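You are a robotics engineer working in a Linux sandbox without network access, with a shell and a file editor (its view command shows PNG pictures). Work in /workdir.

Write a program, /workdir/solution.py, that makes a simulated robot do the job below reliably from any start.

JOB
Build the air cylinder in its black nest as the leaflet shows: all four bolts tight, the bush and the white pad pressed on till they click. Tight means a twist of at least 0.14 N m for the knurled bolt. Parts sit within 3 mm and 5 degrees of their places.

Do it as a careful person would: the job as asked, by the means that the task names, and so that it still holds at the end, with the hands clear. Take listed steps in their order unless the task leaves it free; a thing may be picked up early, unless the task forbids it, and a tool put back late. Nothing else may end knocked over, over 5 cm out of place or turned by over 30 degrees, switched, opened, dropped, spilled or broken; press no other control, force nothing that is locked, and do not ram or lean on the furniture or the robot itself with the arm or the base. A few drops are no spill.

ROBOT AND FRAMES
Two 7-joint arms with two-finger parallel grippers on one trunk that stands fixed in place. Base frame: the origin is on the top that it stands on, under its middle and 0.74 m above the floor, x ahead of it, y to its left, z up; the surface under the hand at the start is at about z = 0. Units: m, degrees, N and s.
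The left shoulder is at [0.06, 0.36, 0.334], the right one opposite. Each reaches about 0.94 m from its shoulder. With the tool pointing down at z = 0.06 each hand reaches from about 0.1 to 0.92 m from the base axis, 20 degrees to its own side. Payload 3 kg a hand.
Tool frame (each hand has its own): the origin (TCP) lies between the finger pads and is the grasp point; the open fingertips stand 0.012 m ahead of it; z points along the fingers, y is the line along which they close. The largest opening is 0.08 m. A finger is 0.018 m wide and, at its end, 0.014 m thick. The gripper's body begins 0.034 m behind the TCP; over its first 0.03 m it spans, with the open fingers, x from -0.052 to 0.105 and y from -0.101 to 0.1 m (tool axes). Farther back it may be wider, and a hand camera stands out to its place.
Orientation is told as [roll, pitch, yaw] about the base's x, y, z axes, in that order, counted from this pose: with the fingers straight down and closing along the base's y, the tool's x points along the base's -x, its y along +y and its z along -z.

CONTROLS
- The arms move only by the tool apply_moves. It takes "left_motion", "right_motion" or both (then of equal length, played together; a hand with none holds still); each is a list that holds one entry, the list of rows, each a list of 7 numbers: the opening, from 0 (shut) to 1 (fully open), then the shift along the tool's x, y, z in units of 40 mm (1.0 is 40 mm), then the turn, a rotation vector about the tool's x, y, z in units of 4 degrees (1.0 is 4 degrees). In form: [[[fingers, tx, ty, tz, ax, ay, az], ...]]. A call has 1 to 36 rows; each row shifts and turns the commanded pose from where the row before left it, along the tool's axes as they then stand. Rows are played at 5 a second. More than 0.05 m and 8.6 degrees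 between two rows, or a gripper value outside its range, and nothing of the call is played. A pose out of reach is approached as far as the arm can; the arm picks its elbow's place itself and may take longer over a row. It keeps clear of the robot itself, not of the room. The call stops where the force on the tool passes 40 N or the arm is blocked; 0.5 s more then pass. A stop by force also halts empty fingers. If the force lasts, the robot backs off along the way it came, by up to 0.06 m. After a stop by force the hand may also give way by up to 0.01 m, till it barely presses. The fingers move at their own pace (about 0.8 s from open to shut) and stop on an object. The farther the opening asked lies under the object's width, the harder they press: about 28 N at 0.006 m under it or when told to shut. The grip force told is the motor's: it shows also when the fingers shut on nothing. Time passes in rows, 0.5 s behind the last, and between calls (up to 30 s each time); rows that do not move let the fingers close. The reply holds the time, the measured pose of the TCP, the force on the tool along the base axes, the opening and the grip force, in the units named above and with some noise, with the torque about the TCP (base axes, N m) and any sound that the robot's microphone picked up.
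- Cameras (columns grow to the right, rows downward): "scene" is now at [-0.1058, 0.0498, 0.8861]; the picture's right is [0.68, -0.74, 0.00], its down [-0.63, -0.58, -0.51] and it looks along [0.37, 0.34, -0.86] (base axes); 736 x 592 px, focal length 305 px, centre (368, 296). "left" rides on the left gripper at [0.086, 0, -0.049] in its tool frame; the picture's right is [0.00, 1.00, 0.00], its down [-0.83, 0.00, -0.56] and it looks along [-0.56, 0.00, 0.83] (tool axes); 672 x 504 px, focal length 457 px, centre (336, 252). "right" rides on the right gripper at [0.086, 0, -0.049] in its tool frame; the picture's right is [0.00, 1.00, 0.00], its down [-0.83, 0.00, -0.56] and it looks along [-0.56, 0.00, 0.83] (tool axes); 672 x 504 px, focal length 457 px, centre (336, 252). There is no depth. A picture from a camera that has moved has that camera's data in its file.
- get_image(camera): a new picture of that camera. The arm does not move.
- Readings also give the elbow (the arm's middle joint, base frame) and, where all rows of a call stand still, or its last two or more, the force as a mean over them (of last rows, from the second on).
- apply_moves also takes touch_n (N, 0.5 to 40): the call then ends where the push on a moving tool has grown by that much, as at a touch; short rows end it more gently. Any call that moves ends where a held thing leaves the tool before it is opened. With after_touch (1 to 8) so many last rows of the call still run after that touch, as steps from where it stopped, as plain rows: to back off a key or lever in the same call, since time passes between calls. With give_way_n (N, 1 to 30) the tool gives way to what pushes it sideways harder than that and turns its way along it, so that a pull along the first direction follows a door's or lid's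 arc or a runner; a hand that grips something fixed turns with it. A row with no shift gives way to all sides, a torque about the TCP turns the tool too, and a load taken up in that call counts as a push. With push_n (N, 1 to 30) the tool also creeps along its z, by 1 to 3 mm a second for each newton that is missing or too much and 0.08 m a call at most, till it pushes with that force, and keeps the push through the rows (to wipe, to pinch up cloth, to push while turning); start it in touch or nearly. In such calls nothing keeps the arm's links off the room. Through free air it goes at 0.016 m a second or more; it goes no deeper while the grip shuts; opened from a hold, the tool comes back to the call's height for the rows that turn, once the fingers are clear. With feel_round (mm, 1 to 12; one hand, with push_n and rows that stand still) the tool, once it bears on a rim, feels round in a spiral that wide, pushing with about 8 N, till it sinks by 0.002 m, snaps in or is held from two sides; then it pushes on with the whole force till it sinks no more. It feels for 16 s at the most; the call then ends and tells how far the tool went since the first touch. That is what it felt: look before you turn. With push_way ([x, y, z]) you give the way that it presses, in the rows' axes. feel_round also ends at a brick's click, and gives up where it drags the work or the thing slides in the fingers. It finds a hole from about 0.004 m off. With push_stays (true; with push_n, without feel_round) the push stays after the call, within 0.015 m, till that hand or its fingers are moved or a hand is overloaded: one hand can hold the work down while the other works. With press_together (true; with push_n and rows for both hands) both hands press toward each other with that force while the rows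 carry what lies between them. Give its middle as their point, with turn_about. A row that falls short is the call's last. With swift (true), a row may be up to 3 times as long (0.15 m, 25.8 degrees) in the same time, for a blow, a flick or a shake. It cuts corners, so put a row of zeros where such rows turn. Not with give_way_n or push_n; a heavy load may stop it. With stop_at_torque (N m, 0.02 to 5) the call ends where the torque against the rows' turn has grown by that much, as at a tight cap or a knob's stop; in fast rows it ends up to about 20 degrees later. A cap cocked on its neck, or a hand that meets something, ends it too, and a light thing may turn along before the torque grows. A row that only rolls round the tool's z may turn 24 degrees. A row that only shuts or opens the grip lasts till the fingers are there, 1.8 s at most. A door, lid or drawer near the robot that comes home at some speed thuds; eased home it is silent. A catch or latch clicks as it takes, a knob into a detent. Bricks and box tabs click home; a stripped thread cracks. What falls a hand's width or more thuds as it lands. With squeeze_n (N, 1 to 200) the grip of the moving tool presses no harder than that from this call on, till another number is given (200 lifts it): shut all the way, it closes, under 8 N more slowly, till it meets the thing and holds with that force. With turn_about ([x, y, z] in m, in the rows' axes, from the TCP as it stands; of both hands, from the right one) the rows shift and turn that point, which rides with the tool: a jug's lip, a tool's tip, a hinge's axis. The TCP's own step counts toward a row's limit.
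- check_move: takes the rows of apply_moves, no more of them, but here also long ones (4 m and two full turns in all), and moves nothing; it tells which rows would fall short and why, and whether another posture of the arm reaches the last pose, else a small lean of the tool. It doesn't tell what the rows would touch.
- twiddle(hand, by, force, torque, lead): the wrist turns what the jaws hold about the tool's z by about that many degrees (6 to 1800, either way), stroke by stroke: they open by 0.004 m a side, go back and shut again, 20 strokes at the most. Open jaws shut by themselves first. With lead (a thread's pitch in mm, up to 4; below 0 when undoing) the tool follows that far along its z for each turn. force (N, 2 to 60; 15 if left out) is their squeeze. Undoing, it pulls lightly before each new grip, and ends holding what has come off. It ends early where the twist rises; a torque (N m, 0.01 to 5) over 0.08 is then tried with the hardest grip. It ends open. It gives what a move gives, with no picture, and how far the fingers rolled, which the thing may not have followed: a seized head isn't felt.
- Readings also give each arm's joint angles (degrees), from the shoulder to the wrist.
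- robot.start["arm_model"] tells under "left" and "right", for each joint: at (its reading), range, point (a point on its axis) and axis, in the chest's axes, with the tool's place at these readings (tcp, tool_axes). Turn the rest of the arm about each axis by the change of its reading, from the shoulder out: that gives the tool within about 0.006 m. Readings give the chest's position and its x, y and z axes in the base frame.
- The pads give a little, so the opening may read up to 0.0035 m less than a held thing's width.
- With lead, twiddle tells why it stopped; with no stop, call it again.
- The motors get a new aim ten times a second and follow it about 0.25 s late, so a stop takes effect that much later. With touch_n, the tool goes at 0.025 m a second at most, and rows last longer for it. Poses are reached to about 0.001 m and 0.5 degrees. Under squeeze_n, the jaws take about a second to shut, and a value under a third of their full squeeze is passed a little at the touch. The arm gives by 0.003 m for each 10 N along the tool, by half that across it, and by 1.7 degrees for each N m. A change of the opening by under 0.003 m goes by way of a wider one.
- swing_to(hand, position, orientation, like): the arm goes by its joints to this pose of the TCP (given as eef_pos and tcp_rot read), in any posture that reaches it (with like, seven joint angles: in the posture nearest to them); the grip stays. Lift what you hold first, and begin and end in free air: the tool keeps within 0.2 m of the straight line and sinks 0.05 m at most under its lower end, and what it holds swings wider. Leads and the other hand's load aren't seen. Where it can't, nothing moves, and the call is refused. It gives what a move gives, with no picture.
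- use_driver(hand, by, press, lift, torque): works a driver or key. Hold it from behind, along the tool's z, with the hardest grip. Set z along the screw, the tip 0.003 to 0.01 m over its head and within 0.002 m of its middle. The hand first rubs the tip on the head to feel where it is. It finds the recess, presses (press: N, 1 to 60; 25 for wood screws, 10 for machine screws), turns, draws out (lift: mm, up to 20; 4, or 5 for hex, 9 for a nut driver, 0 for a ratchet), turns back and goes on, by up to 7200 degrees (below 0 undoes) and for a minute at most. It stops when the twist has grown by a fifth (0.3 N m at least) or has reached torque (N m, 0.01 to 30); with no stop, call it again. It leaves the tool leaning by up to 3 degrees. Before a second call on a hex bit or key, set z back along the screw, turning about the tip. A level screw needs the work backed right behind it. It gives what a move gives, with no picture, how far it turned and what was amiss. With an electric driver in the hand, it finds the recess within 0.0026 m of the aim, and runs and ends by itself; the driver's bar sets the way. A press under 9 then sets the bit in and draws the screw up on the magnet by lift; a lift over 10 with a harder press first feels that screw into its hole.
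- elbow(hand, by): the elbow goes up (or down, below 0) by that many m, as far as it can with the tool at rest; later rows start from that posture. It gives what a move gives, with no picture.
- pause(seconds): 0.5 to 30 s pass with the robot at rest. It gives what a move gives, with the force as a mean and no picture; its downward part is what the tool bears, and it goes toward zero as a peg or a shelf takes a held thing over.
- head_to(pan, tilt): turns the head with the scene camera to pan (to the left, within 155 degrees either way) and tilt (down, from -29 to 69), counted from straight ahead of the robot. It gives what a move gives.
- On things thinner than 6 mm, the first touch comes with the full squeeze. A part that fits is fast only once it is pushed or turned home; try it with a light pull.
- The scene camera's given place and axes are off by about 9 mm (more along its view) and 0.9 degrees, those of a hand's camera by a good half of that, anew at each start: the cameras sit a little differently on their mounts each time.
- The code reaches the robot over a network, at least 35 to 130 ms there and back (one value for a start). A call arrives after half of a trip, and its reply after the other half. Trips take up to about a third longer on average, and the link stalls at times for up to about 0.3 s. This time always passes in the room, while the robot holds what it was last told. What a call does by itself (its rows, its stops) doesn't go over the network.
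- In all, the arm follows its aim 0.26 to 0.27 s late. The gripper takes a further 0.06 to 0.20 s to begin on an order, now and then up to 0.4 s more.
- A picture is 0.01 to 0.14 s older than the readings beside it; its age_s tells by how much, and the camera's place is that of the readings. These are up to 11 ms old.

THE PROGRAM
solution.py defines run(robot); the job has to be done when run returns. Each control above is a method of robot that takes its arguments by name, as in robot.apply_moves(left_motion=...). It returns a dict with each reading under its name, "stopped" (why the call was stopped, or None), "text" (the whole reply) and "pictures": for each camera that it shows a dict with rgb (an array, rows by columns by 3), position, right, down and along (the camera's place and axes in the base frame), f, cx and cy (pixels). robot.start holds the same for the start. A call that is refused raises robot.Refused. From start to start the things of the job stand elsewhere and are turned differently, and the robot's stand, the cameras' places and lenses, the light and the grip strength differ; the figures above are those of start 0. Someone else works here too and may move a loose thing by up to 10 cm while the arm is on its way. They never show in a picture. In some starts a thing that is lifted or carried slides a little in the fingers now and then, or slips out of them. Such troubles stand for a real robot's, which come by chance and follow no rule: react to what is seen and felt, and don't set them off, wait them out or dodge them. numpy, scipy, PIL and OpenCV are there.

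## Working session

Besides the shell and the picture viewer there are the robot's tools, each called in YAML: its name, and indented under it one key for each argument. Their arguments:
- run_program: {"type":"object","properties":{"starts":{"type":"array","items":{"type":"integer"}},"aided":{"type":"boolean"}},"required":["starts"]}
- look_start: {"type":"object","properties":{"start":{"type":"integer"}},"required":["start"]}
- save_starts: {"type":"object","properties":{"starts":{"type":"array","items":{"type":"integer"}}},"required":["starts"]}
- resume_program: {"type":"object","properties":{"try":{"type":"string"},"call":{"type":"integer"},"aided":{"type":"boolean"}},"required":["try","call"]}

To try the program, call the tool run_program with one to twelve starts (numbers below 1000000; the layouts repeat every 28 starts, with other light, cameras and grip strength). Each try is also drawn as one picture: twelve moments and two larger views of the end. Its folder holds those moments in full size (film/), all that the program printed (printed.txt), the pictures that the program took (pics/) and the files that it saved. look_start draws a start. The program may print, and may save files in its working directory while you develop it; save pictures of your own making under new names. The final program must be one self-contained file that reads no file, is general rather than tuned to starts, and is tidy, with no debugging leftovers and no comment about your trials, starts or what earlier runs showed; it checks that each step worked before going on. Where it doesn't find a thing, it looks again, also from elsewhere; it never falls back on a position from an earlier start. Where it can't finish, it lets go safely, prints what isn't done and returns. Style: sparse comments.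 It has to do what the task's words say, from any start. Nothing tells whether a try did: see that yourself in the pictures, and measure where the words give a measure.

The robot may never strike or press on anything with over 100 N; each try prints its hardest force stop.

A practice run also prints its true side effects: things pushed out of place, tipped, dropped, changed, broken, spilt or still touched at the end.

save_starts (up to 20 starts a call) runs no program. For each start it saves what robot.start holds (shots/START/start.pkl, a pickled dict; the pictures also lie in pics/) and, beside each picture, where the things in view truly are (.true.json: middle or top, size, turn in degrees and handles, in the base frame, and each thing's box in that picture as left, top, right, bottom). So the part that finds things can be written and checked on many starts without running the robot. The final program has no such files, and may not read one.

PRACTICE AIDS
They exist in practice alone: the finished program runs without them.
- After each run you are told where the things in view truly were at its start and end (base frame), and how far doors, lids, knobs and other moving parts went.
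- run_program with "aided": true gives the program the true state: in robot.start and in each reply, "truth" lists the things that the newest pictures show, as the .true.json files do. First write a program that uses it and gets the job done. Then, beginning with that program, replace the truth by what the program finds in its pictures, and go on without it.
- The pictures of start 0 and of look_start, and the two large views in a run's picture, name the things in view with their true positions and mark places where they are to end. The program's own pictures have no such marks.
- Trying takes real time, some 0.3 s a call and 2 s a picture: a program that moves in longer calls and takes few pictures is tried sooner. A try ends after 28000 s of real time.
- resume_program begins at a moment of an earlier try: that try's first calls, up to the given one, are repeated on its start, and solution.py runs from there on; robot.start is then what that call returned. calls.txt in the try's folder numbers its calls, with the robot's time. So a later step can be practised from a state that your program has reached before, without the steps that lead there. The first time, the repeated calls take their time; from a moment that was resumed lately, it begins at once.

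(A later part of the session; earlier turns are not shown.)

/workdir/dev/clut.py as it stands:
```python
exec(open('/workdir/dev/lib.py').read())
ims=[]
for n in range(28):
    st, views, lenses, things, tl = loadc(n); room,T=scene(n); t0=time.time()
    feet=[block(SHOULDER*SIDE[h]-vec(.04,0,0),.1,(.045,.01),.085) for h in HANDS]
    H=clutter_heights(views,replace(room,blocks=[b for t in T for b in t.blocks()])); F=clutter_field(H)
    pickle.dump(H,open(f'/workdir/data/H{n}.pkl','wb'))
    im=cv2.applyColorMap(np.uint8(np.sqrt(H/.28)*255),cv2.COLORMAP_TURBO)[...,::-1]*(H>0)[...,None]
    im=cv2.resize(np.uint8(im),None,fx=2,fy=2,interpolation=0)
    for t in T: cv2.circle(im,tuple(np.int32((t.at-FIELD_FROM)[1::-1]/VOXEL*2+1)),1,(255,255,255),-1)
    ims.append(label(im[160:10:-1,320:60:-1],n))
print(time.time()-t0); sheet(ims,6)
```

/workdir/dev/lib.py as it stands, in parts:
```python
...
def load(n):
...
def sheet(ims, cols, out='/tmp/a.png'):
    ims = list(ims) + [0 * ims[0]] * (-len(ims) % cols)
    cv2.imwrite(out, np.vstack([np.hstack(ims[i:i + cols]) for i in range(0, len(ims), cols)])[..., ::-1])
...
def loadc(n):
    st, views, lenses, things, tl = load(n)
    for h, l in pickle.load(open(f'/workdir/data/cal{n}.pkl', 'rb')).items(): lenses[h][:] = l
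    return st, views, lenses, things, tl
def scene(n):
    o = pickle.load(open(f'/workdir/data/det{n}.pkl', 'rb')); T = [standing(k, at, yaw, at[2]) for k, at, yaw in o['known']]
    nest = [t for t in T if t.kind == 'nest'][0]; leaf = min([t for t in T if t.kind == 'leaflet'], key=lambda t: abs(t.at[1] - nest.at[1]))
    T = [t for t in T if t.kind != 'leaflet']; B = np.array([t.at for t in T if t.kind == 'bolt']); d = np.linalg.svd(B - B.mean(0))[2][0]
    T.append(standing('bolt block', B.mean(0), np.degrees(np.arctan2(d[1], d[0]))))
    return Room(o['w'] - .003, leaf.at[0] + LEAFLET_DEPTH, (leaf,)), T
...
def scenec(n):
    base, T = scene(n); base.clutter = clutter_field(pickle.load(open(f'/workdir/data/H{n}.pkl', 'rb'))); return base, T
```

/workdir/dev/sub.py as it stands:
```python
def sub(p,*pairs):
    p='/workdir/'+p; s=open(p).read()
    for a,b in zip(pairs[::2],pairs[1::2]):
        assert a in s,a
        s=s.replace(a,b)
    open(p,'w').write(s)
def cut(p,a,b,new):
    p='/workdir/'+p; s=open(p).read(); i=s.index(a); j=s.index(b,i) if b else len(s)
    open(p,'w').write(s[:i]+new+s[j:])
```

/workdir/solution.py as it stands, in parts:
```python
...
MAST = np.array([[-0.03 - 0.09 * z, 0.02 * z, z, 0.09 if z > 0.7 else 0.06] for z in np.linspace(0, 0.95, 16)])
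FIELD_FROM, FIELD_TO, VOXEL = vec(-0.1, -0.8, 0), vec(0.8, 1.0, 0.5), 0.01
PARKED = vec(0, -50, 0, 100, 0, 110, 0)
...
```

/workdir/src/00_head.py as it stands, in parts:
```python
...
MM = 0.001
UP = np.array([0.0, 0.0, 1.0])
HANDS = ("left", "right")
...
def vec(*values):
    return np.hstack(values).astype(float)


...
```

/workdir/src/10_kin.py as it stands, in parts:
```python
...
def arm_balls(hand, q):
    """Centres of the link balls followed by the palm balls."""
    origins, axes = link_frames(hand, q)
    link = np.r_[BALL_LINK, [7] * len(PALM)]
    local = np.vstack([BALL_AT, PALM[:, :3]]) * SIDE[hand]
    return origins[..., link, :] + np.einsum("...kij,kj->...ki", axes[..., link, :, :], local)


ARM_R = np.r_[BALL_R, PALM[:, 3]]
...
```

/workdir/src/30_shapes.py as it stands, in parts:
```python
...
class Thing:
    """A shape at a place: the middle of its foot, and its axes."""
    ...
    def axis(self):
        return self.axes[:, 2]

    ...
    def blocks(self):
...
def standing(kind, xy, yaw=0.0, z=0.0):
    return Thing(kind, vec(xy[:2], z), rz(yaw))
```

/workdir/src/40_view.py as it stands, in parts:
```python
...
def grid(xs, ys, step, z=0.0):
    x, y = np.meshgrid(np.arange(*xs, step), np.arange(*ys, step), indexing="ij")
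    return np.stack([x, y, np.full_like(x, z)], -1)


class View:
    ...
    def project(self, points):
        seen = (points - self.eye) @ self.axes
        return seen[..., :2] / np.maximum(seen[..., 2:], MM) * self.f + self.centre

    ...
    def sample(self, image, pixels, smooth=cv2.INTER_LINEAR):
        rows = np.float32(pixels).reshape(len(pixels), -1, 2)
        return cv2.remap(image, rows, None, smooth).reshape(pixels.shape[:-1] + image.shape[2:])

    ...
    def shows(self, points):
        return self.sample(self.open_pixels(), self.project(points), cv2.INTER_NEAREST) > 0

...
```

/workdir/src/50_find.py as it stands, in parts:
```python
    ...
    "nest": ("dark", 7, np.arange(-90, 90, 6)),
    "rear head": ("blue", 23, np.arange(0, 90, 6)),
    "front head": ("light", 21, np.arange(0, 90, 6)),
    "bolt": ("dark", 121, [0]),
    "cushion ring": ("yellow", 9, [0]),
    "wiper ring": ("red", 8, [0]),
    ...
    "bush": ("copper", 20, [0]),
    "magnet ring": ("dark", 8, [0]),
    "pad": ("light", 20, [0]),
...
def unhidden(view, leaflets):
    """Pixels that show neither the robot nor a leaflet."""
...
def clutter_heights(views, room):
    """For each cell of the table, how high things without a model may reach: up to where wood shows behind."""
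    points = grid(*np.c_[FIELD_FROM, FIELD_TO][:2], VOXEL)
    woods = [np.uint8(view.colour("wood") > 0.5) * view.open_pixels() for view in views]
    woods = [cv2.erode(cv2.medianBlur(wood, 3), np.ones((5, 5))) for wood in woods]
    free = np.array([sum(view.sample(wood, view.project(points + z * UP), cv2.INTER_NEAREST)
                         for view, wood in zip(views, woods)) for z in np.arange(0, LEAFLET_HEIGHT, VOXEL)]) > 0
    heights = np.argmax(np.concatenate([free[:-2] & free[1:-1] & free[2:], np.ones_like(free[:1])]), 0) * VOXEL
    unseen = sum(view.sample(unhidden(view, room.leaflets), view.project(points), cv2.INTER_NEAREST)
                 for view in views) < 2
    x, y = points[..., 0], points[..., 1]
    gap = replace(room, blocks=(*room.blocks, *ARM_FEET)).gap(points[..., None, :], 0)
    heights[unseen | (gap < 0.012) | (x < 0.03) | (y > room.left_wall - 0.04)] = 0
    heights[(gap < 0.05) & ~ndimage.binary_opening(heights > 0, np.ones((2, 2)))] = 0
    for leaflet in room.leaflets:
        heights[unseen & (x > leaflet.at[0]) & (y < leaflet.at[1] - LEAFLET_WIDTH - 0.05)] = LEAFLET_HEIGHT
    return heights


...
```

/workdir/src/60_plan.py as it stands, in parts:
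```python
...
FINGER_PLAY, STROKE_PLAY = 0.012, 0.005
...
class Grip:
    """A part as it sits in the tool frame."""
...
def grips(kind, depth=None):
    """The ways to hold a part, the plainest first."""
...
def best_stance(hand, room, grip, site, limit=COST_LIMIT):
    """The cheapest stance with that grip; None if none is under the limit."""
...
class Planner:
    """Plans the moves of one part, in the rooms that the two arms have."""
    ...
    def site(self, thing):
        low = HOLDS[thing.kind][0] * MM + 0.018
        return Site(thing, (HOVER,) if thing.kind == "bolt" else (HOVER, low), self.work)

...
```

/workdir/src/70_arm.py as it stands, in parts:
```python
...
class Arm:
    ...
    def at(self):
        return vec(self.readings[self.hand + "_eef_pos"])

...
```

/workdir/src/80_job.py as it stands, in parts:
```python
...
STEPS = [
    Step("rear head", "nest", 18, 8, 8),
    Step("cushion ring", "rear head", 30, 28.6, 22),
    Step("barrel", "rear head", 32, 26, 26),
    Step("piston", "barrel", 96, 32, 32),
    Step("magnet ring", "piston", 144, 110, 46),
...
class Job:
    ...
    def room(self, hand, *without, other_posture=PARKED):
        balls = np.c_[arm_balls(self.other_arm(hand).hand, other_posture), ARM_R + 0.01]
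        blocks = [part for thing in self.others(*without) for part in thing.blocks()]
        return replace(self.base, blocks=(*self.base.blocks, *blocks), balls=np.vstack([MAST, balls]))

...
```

View /tmp/a.png

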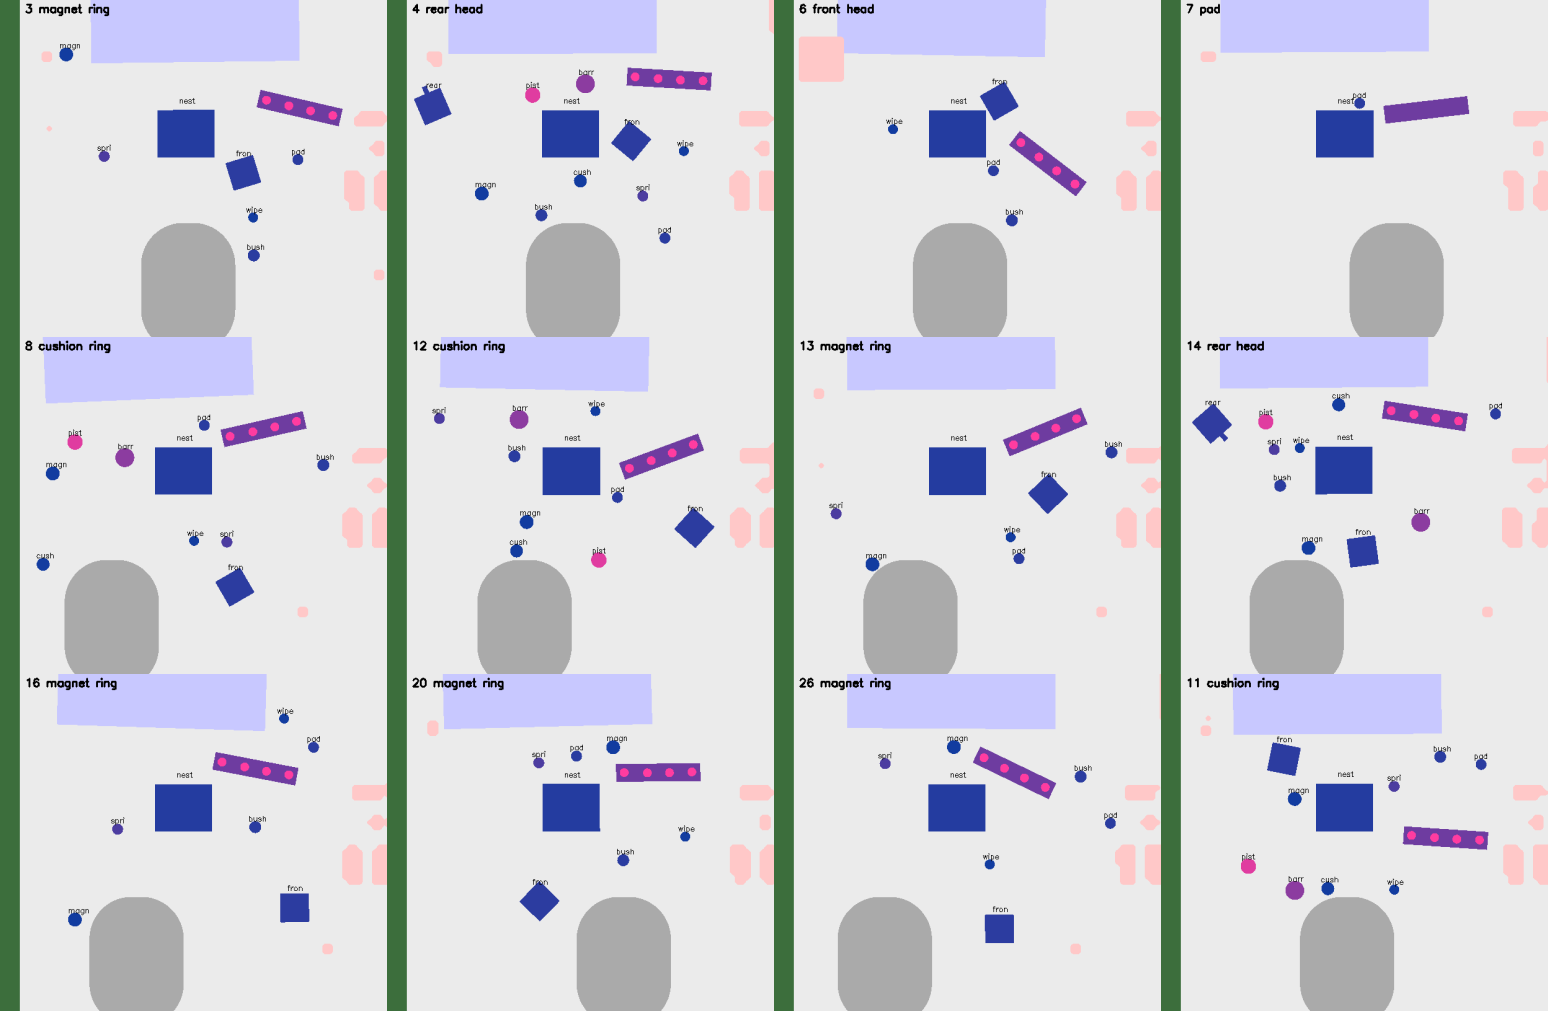

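```bash
cd /workdir; cat dev/e9.py; cat dev/st.sh; grep -v "err" runs/023_start121/log.txt | tail -60 | cut -c1-220 | grep -v swing | tail -40; ls runs/023_start121 runs/023_start121/pics | head -40
```

```text
def _do(s, step):
    if step is not STEPS[0]: return
    L = s.base.leaflets[0]; n = L.axes @ unit(vec(-LEAFLET_HEIGHT, 0, LEAFLET_DEPTH)); P = L.at + L.axes @ vec(.55 * LEAFLET_DEPTH, 0, .55 * LEAFLET_HEIGHT)
    LOG('leaflet', L.at * 1000, L.yaw)
    for h, lst in (('left', [(0, -20), (0, 18), (0, 35), (0, 50), (20, 18), (-20, 18), (45, 18), (-45, 18), (20, 35), (-20, 35), (80, 0), (-80, 0)]), ('right', [(0, -20), (0, 18), (0, 35), (20, 18), (-20, 18), (180, 0), (135, 0)])):
        arm = s.arms[h]
        for yaw, pitch in lst:
            axes = tool_axes(yaw, pitch); B = hand_balls(h, .03); d = -n @ axes; sup = (B[:, :3] @ d + B[:, 3]).max()
            at = P + n * (sup + .055); q = postures(h, at, axes)
            if not len(q): continue
            c = strain(q) + crowding(s.room(h).spare(h, q), .02)
            if not np.isfinite(c.min()): continue
            arm.grip(.03); s.swing(h, q[c.argmin()]); free = arm.go(P + n * (sup - .01), touch_n=3); a = arm.at
            r = arm.go(a - 1.5 * MM * n); R = [arm.call('pause', seconds=.5) for _ in range(3)]
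            F = np.mean([x[h + '_force'] for x in R], 0); T = np.mean([x[h + '_ft_torque'] for x in R], 0)
            c0 = np.cross(F, T) / (F @ F); c0 = c0 + F * ((-(a - P) @ n - c0 @ n) / (F @ n))
            LOG('PROBE', h, yaw, pitch, 'dir', d * 10, 'model', round(sup * 1000), 'true', round((a - P) @ n * 1000), free, 'F', F, 'point', c0 @ axes * 1000)
            arm.go(at)
Job.do = _do
#!/bin/bash
# st.sh rundir from to [exclude regex] [width]
sed -n "/==== step $2 /,/==== step $3 /p" /workdir/runs/$1/log.txt | grep -v -E "pause|swing [lr] dq${4:+|$4}" | sed -E -e 's/\{\}//' -e "s/ ${NT:-T}\[[^]]*\]//" -e 's/  */ /g' -e 's/\[ /[/g' -e 's/\. /  /g' -e 's/\.\]/]/g' -e 's/  */ /g' -e 's/ \]/]/g' -e 's/ r\[[^]]*\]//' -e "s/, 'push_way': \[[^]]*\]//" -e 's/stopped in row ([0-9]+) \([a-z ]*\): the force on the tool changed[^{]*/TOUCH /' -e 's/ lean \[0 0\]//' -e "s/'//g" -e 's/ [0-9]+s / /' -e 's/-0([] ])/0\1/g' -e 's/ d\[0 0 0\]//' | { if [ -z "$Q" ]; then sed -E 's/( w[0-9.]+) q\[[^]]*\]/\1/'; else cat; fi; } | cut -c1-${5:-200}
  123 152s apply l  o30 d[0. 0. 0.] r[0. 0. 0.] -> [526.1 303.9 202. ] [  0.1  18.1 -20. ] F[ 0.2 -0.3 -0.9] T[-2.  2. -3.] w29.6 q[  3   7   6 128  -5  63  -9]  
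  126 158s apply l 'touch_n': 3.0 o30 d[-47.4 -37.5  23.9] r[0. 0. 0.] -> [545.5 304.4 189.6] [-0.1 18.  44.8] F[-0.1 -0.1  1.2] T[-5. -8. -1.] w29.6 q[-28   9  31 130  10  55  41] stopped in row 4 (left hand): the force
  127 159s apply l  o30 d[-1.1 -0.9  0.6] r[0. 0. 0.] -> [546.8 304.3 189. ] [-0.4 17.8 44.7] F[-1.9  1.4  1.3] T[-11. -26.  -4.] w29.6 q[-28  10  31 130  10  54  41]  
PROBE left 45 18 dir [-7.3 -5.8  3.7] model 61 true 71 False F [-2.   0.6  2.6] point [-32.1 -97.3 -24.4]
  131 163s apply l  o30 d[ 34.4  27.5 -16.8] r[0. 0. 0.] -> [507.5 305.  215.5] [ 0.  17.9 44.9] F[-0.1  0.5 -0.8] T[-3. -2.  4.] w29.6 q[-29   0  32 136  16  58  38]  
  132 164s apply l  o30 d[0. 0. 0.] r[0. 0. 0.] -> [507.7 304.9 215.3] [ 0.1 18.  44.9] F[ 0.  -1.1  0.6] T[ 0.  4. -1.] w29.6 q[-29   0  32 136  16  58  38]  
  135 170s apply l 'touch_n': 3.0 o30 d[-47.2  37.7  24. ] r[0. 0. 0.] -> [545.2 303.9 188.6] [  0.3  17.8 -44.9] F[-1.5 -0.6  1.1] T[-1.  1. -4.] w29.6 q[-22  11  32 127 -18  60 -23] stopped in row 4 (left hand): the fo
  136 171s apply l  o30 d[-1.1  0.9  0.6] r[0. 0. 0.] -> [546.5 304.3 188.6] [  0.5  17.7 -44.8] F[-2.2 -0.4  1.9] T[ 12. -28.   4.] w29.6 q[-22  11  32 127 -19  60 -22]  
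PROBE left -45 18 dir [-7.3  5.8  3.7] model 61 true 70 False F [-2.1 -1.3  2.6] point [-23.2 107.8 -25. ]
  140 175s apply l  o30 d[ 35.  -27.1 -17.8] r[0. 0. 0.] -> [507.3 305.4 215.3] [  0.1  17.8 -45. ] F[-0.1  0.1 -0.4] T[ 3. -2. -4.] w29.6 q[-22   1  33 134 -12  60 -27]  
  141 176s apply l  o30 d[0. 0. 0.] r[0. 0. 0.] -> [507.5 305.6 215. ] [  0.   17.9 -44.9] F[-0.4  0.2 -0.2] T[-3. -4.  4.] w29.6 q[-22   1  33 134 -12  61 -27]  
  146 183s apply l 'touch_n': 3.0 o30 d[ -9.4 -52.3  37.4] r[0. 0. 0.] -> [539.9 304.3 192.6] [-0.1  0.  79.8] F[-2.2  0.5  1.9] T[ -5. -19.   0.] w29.6 q[-86 -38  92 136  50  54  52] stopped in row 4 (left hand): the fo
  147 184s apply l  o30 d[-0.2 -1.2  0.9] r[0. 0. 0.] -> [541.3 304.2 192.6] [-0.3 -0.1 79.8] F[-1.8 -0.7  3. ] T[ -3. -37.  -3.] w29.6 q[-87 -38  92 136  50  54  52]  
PROBE left 80 0 dir [-1.4 -8.   5.8] model 64 true 77 False F [-1.8  0.5  3. ] point [   0.2 -104.6  -12.7]
  151 188s apply l  o30 d[  6.   34.7 -25. ] r[0. 0. 0.] -> [506.  305.4 215.9] [ 0.1  0.  79.8] F[ 0.3 -0.2 -0.1] T[1. 1. 0.] w29.6 q[-75 -39  81 142  48  57  52]  
  152 189s apply l  o30 d[0. 0. 0.] r[0. 0. 0.] -> [506.1 305.4 216.2] [ 0.2  0.  79.8] F[ 0.  -0.7  0.1] T[-1. -1. -3.] w29.6 q[-75 -39  81 142  48  57  52]  
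  157 198s apply l 'touch_n': 3.0 o30 d[-9.1 52.4 37.4] r[0. 0. 0.] -> [539.6 304.3 192. ] [  0.1   0.1 -80.1] F[-0.7  0.4 -0.5] T[-1. -4.  0.] w29.6 q[  5   2   1 140   0  38 -73] stopped in row 3 (left hand): the force
  158 199s apply l  o30 d[-0.2  1.2  0.9] r[0. 0. 0.] -> [540.7 303.9 192. ] [  0.2   0.1 -80. ] F[-1.8  0.3 -0.9] T[-2. -9.  3.] w29.6 q[  5   2   1 140   0  38 -73]  
PROBE left -80 0 dir [-1.4  8.1  5.8] model 64 true 77 False F [-0.9  0.3  0.4] point [-17.9 126.4 -48. ]
  162 203s apply l  o30 d[  6.2 -34.4 -25.6] r[0. 0. 0.] -> [505.8 304.3 217.1] [  0.1   0.1 -80.1] F[-0.1  0.3  0.1] T[ 4.  1. -1.] w29.6 q[  6  -7   2 145   0  41 -73]  
  163 205s apply r  o30 d[0. 0. 0.] r[0. 0. 0.] -> [ 265.5 -359.4  745.9] [ -0.1 -20.    0. ] F[-0.3 -0.4 -0.4] T[-1. -1.  0.] w30.1 q[  0 -50   0 100   0 110   0]  
  178 225s apply r 'touch_n': 3.0 o30 d[-37.2   0.2  53.3] r[0. 0. 0.] -> [581.1 304.7 163.9] [  0.  -19.9   0.1] F[-1.  -0.7 -0.9] T[ 3.  0. -4.] w30.1 q[ 63  71 -23  36   6  63  55] stopped in row 4 (right hand): the f
  179 226s apply r  o30 d[-0.9  0.   1.2] r[0. 0. 0.] -> [582.1 305.3 164.6] [  0.  -19.9   0. ] F[-3.9 -1.6  2.5] T[-3.  2. -2.] w30.0 q[ 63  72 -23  34   6  64  56]  
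PROBE right 0 -20 dir [-5.7  0.   8.2] model 14 true 27 False F [-3.2 -1.7  2.5] point [-15.4   1.   21.7]
  183 231s apply r  o30 d[ 25.3  -0.2 -36.1] r[0. 0. 0.] -> [546.9 305.8 187.9] [  0.  -19.8   0. ] F[-0.2 -0.8 -0.8] T[ 0. -1.  1.] w30.0 q[ 70  60 -24  54   4  58  57]  
  184 232s apply r  o30 d[0. 0. 0.] r[0. 0. 0.] -> [546.8 306.  188.1] [  0.  -19.9   0.1] F[-0.9  0.5  0.1] T[2. 0. 0.] w30.0 q[ 70  60 -24  54   4  58  57]  
  188 240s apply r 'touch_n': 3.0 o30 d[53.2 -0.2 37.4] r[0. 0. 0.] -> [511.  303.  212.8] [   0.2    0.1 -180. ] F[ 0.4  0.4 -0.7] T[ 1.  1. -1.] w30.0 q[  54   69    7   26   -7   85 -123]  
  189 241s apply r  o30 d[-44.3   1.5 -30.9] r[0. 0. 0.] -> [466.8 301.3 243.9] [  0.1   0.2 180. ] F[-0.7 -0.1  0.9] T[-1. -1.  1.] w30.0 q[  55   51    6   55   -5   75 -120]  
PROBE right 180 0 dir [ 8.2 -0.   5.8] model 67 true 112 True F [ 0.1 -0.1  0.5] point [-50.2 -14.  266. ]
  193 245s apply r  o30 d[-8.8 -1.4 -6.5] r[0. 0. 0.] -> [457.8 302.6 249.9] [  0.2   0.2 180. ] F[0.7 0.1 0. ] T[0. 0. 0.] w30.0 q[  56   49    6   56   -5   75 -119]  
END real 294.8838016986847
runs/023_start121:
calls.txt
film
film.png
log.txt
pics
printed.txt
rec.pkl
solution.py

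runs/023_start121/pics:
000_left.json
000_left.png
000_right.json
000_right.png
000_scene.json
000_scene.png
013_left.json
013_left.png
018_left.json
018_left.png
022_left.json
022_left.png
026_left.json
026_left.png
032_left.json
032_left.png
040_left.json
040_left.png
047_left.json
047_left.png
057_right.json
057_right.png
060_right.json
060_right.png
069_right.json
069_right.png
076_right.json
076_right.png
083_right.json
```

```bash
cd /workdir; grep PROBE runs/023_start121/log.txt | cut -c1-110; grep -n "swing" runs/023_start121/log.txt | wc -l; ls runs/023_start121/film
```

```text
PROBE left 0 -20 dir [-5.7  0.   8.2] model 14 true 34 False F [0.4 0.3 0. ] point [-62.9  53.6  -2.8]
PROBE left 0 18 dir [-9.6  0.   2.9] model 13 true 56 False F [0.4 0.7 0.5] point [-215.5  638.  -513.2]
PROBE left 20 18 dir [-9.1 -2.8  3.1] model 38 true 54 False F [-2.2 -1.3  2. ] point [-69.8 -11.9 -41.3]
PROBE left -20 18 dir [-9.1  2.8  3.1] model 38 true 54 False F [-1.8  1.4  2. ] point [-68.4   8.7 -34.1]
PROBE left 45 18 dir [-7.3 -5.8  3.7] model 61 true 71 False F [-2.   0.6  2.6] point [-32.1 -97.3 -24.4]
PROBE left -45 18 dir [-7.3  5.8  3.7] model 61 true 70 False F [-2.1 -1.3  2.6] point [-23.2 107.8 -25. ]
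PROBE left 80 0 dir [-1.4 -8.   5.8] model 64 true 77 False F [-1.8  0.5  3. ] point [   0.2 -104.6  -12.7]
PROBE left -80 0 dir [-1.4  8.1  5.8] model 64 true 77 False F [-0.9  0.3  0.4] point [-17.9 126.4 -48. ]
PROBE right 0 -20 dir [-5.7  0.   8.2] model 14 true 27 False F [-3.2 -1.7  2.5] point [-15.4   1.   21.7]
PROBE right 180 0 dir [ 8.2 -0.   5.8] model 67 true 112 True F [ 0.1 -0.1  0.5] point [-50.2 -14.  266. ]
95
00_0s.png
01_16s.png
02_32s.png
03_48s.png
04_65s.png
05_96s.png
06_108s.png
07_128s.png
08_151s.png
09_179s.png
10_211s.png
11_245s.png
```

```bash
cd /workdir; export OMP_NUM_THREADS=1; cat > /tmp/s.py <<'E'
exec(open('/workdir/dev/lib.py').read())
ims=[]
for n in (3,6):
    st, views, lenses, things, tl = loadc(n); room,T=scene(n); H=pickle.load(open(f'/workdir/data/H{n}.pkl','rb'))
    P=grid(*np.c_[FIELD_FROM, FIELD_TO][:2], VOXEL); m=(H>0)&(P[...,1]>.4); print(n,room.left_wall,np.c_[P[m][:,:2],H[m]].tolist())
    for v in views[:6]:
        im=np.uint8(255*(v.rgb/255)**.6); im[unhidden(v,room.leaflets)==0]//=2
        for p in v.project(P[m]): cv2.circle(im,tuple(np.int32(np.clip(p,-9e3,9e3))),4,(255,0,255),1)
        ims.append(cv2.resize(im,None,fx=.55,fy=.55,interpolation=cv2.INTER_AREA))
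sheet(ims,4)
E
python /tmp/s.py | cut -c1-400
```

```text
3 0.6950000000000003 [[0.33999999999999975, 0.6400000000000012, 0.01], [0.47999999999999976, 0.6400000000000012, 0.25], [0.47999999999999976, 0.6500000000000012, 0.25], [0.48999999999999977, 0.6400000000000012, 0.25], [0.48999999999999977, 0.6500000000000012, 0.25]]
6 0.6910000000000003 [[0.46999999999999975, 0.6300000000000012, 0.25], [0.46999999999999975, 0.6400000000000012, 0.25], [0.46999999999999975, 0.6500000000000012, 0.25], [0.47999999999999976, 0.6300000000000012, 0.25], [0.47999999999999976, 0.6400000000000012, 0.25], [0.47999999999999976, 0.6500000000000012, 0.25], [0.48999999999999977, 0.6300000000000012, 0.25], [0.48999999999999977, 0.64000000000
```

View /tmp/a.png

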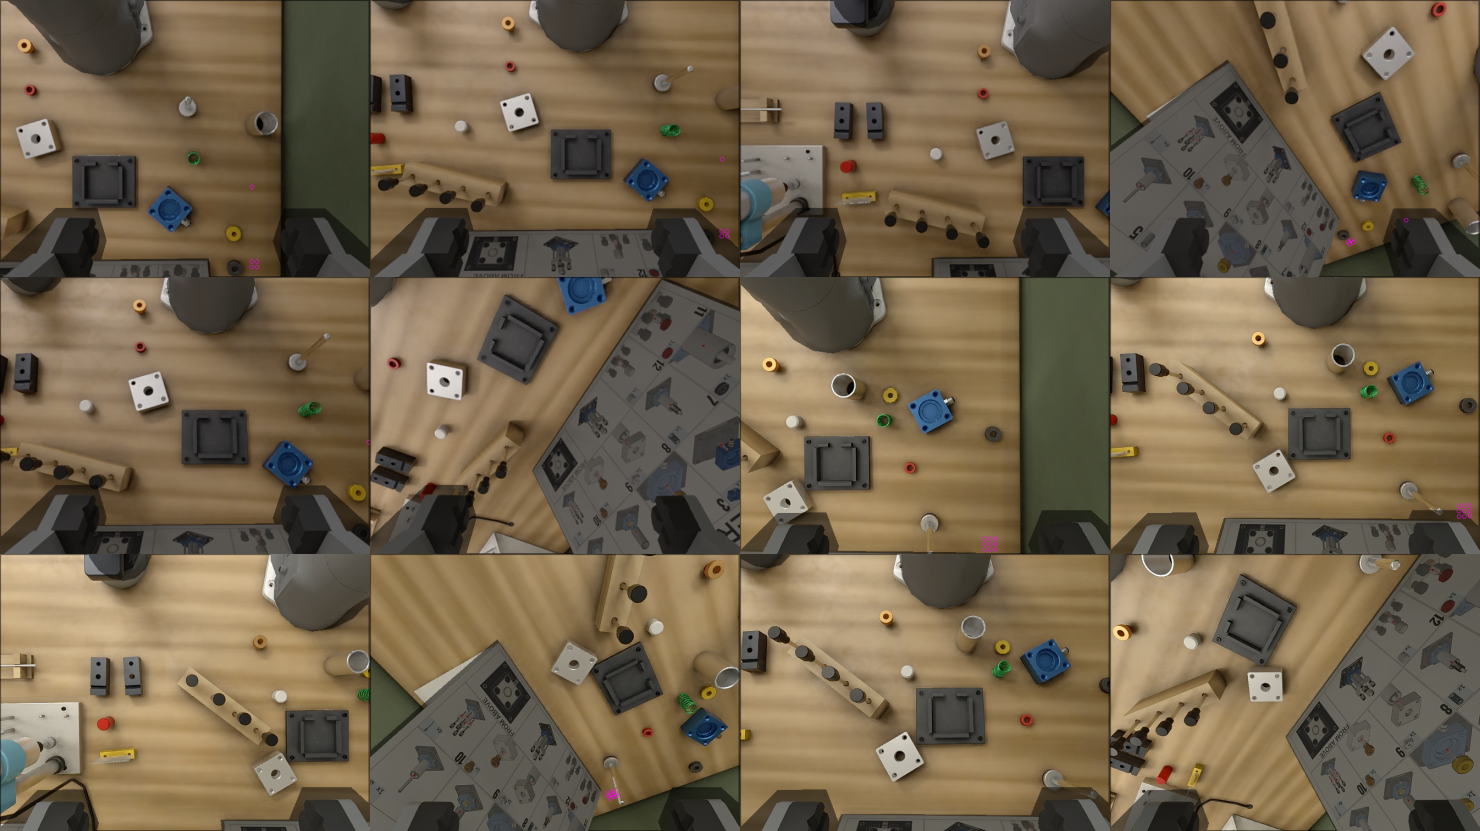

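```bash
cd /workdir; export OMP_NUM_THREADS=1; cat > /tmp/p.py <<'E'
exec(open('/workdir/dev/sub.py').read())
sub('src/50_find.py','''    unseen = sum(view.sample(unhidden(view, room.leaflets), view.project(points), cv2.INTER_NEAREST)
                 for view in views) < 2
''','''    unseen = sum(view.sample(unhidden(view, room.leaflets), view.project(points), cv2.INTER_NEAREST)
                 * view.shows(points + 3 * VOXEL * UP) for view in views) < 2
''')
E
python /tmp/p.py; python dev/clut.py; cat > dev/why.py <<'E'
exec(open('/workdir/dev/lib.py').read())
C=[(3,'magnet ring'),(4,'rear head'),(6,'front head'),(7,'pad'),(8,'cushion ring'),(12,'cushion ring'),(13,'magnet ring'),(14,'rear head'),(16,'magnet ring'),(20,'magnet ring'),(26,'magnet ring'),(11,'cushion ring')]
for n,kind in C[int(sys.argv[1])::2]:
    base,T=scenec(n); base.left_wall+=.005
    order=[s.kind for s in STEPS]; k=order.index(kind)
    T=[t for t in T if t.kind not in order[:k]]; part=[t for t in T if t.kind==kind][0]
    W=T[0].blocks()+[b for s in STEPS[:k] for b in standing(s.kind,T[0].at+s.offset,0,s.seat*MM).blocks()]
    O=[t for t in T[1:] if 'bolt' in t.kind]
    rooms={h:replace(base,blocks=[b for t in O for b in t.blocks()],balls=np.vstack([MAST,np.c_[arm_balls(HANDS[h=='left'],PARKED),ARM_R+.01]])) for h in HANDS}
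    def tr(offs):
        P=Planner(rooms,W); best=None; lim=60
        for g in grips(kind):
            for dx,dy in offs:
                G=Grip(Thing(kind,g.held.at+vec(dx,dy,0),g.held.axes),g.width+2*abs(dy),0)
                for h in HANDS:
                    if s:=best_stance(h,rooms[h],G,P.site(part),lim): lim=s.cost; best=f'{h[0]} p{round(np.degrees(np.arcsin(g.held.axis[0])))} {dx*1000:.0f},{dy*1000:.0f} c{s.cost:.1f}'
        return best
    m=(.08-grips(kind)[0].width-FINGER_PLAY)/2; out=[]
    for OWN_GAP,ARM_GAP in (.02,.012),(.01,.012),(.01,.005):
        out+=[tr([(0,0)]),tr([(x,y) for x in (-.004,.004) for y in (-m,0,m)]),'|']
    print(n,kind,*out,sep='  ',flush=True)
E
(python dev/why.py 0 > /tmp/w0 & python dev/why.py 1 > /tmp/w1; wait); cat /tmp/w0 /tmp/w1
```

```text
0.42731380462646484
3  magnet ring  None  None  |  None  None  |  None  None  |
6  front head  None  l p36 4,5 c1.7  |  None  l p36 4,5 c1.7  |  l p42 0,0 c2.9  l p36 4,5 c1.4  |
8  cushion ring  None  None  |  None  None  |  None  None  |
13  magnet ring  None  l p48 -4,-20 c5.1  |  l p-18 0,0 c5.0  l p48 -4,-20 c4.2  |  l p-18 0,0 c5.0  l p48 -4,-20 c4.2  |
16  magnet ring  None  l p48 -4,20 c6.6  |  None  l p48 -4,20 c5.3  |  None  l p48 -4,20 c5.3  |
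26  magnet ring  None  None  |  None  None  |  None  None  |
4  rear head  None  None  |  None  None  |  None  None  |
7  pad  None  l p30 4,23 c0.8  |  None  l p30 4,23 c0.8  |  None  l p30 4,23 c0.8  |
12  cushion ring  None  r p-24 -4,21 c4.2  |  l p-18 0,0 c5.7  l p-18 -4,21 c3.8  |  l p-18 0,0 c5.7  r p-24 -4,21 c3.7  |
14  rear head  None  l p30 -4,5 c2.2  |  None  l p30 -4,5 c2.2  |  None  l p30 -4,5 c2.2  |
20  magnet ring  None  l p12 -4,-20 c0.8  |  None  l p12 -4,-20 c0.8  |  None  l p12 -4,-20 c0.8  |
11  cushion ring  l p-24 0,0 c6.6  l p-18 -4,-21 c4.3  |  l p-18 0,0 c4.7  l p-18 -4,-21 c3.3  |  l p-18 0,0 c4.7  l p-18 -4,-21 c3.3  |
```

```bash
cd /workdir; export OMP_NUM_THREADS=1; cat > /tmp/s.py <<'E'
exec(open('/workdir/dev/lib.py').read())
P=grid(*np.c_[FIELD_FROM, FIELD_TO][:2], VOXEL)
for n in range(28):
    room,T=scene(n); H=pickle.load(open(f'/workdir/data/H{n}.pkl','rb'))
    m=(H>0)&(P[...,1]>T[0].at[1]-.3)&(P[...,0]>.1)
    if m.any():
        print(n,round(room.left_wall,2),m.sum(),np.c_[P[m][:,:2],H[m]].round(2).tolist()[-2:])
        if n in(3,4):
            st, views, lenses, things, tl = loadc(n); p=P[m][-1]+np.arange(4)[:,None]*VOXEL*UP
            for v in views:
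                if v.shows(p).any(): print('   ',v.shows(p)*1, v.sample(v.tints,v.project(p)).round(2).tolist(), v.project(p)[[0,3]].round().tolist())
E
python /tmp/s.py | cut -c1-300 | sed -E 's/(\.[0-9]{2})[0-9]+/\1/g'
```

```text
1 0.79 4 [[0.48, 0.74, 0.25], [0.48, 0.75, 0.25]]
2 0.79 9 [[0.49, 0.74, 0.25], [0.49, 0.75, 0.25]]
3 0.7 5 [[0.49, 0.64, 0.25], [0.49, 0.65, 0.25]]
    [1 1 1 1] [[0.10, -0.30, -0.68], [0.07, -0.28, -0.64], [0.10, -0.25, -0.66], [0.07, -0.20, -0.54]] [[467.0, 485.0], [476.
    [1 1 1 1] [[0.11, -0.28, -0.72], [0.09, -0.31, -0.69], [0.10, -0.28, -0.80], [0.07, -0.25, -0.81]] [[649.0, 430.0], [669.0, 
    [1 1 1 1] [[0.07, -0.23, -0.50], [0.09, -0.30, -0.56], [0.07, -0.18, -0.61], [0.00, -0.02, -0.86]] [[436.0, 443.0], [44
    [1 1 1 0] [[0.07, -0.28, -0.56], [0.07, -0.23, -0.62], [0.07, -0.18, -0.68], [0.0, 0.0, 0.0]] [[377.0, 485.0], [379.0, 505.0]]
4 0.69 6 [[0.49, 0.63, 0.04], [0.49, 0.64, 0.25]]
    [1 1 0 0] [[0.10, -0.27, -0.47], [0.09, -0.25, -0.47], [0.0, 0.0, 0.0], [0.0, 0.0, 0.0]] [[380.0, 494.0], [383.0, 511.0]]
    [1 1 1 1] [[0.09, -0.27, -0.51], [0.10, -0.23, -0.51], [0.10, -0.31, -0.56], [0.09, -0.23, -0.62]] [[403.0, 410.0], [406.
    [1 1 1 1] [[0.10, -0.23, -0.62], [0.07, -0.28, -0.61], [0.10, -0.28, -0.73], [0.07, -0.21, -0.77]] [[374.0, 481.0], [375.0
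6 0.69 9 [[0.49, 0.64, 0.25], [0.49, 0.65, 0.25]]
11 0.69 5 [[0.49, 0.65, 0.25], [0.51, 0.64, 0.01]]
13 0.59 5 [[0.49, 0.54, 0.25], [0.49, 0.55, 0.25]]
17 0.59 2 [[0.48, 0.54, 0.25], [0.53, 0.54, 0.25]]
21 0.79 4 [[0.48, 0.73, 0.25], [0.48, 0.74, 0.25]]
23 0.69 4 [[0.49, 0.64, 0.01], [0.49, 0.65, 0.25]]
24 0.69 4 [[0.49, 0.64, 0.25], [0.49, 0.65, 0.25]]
```

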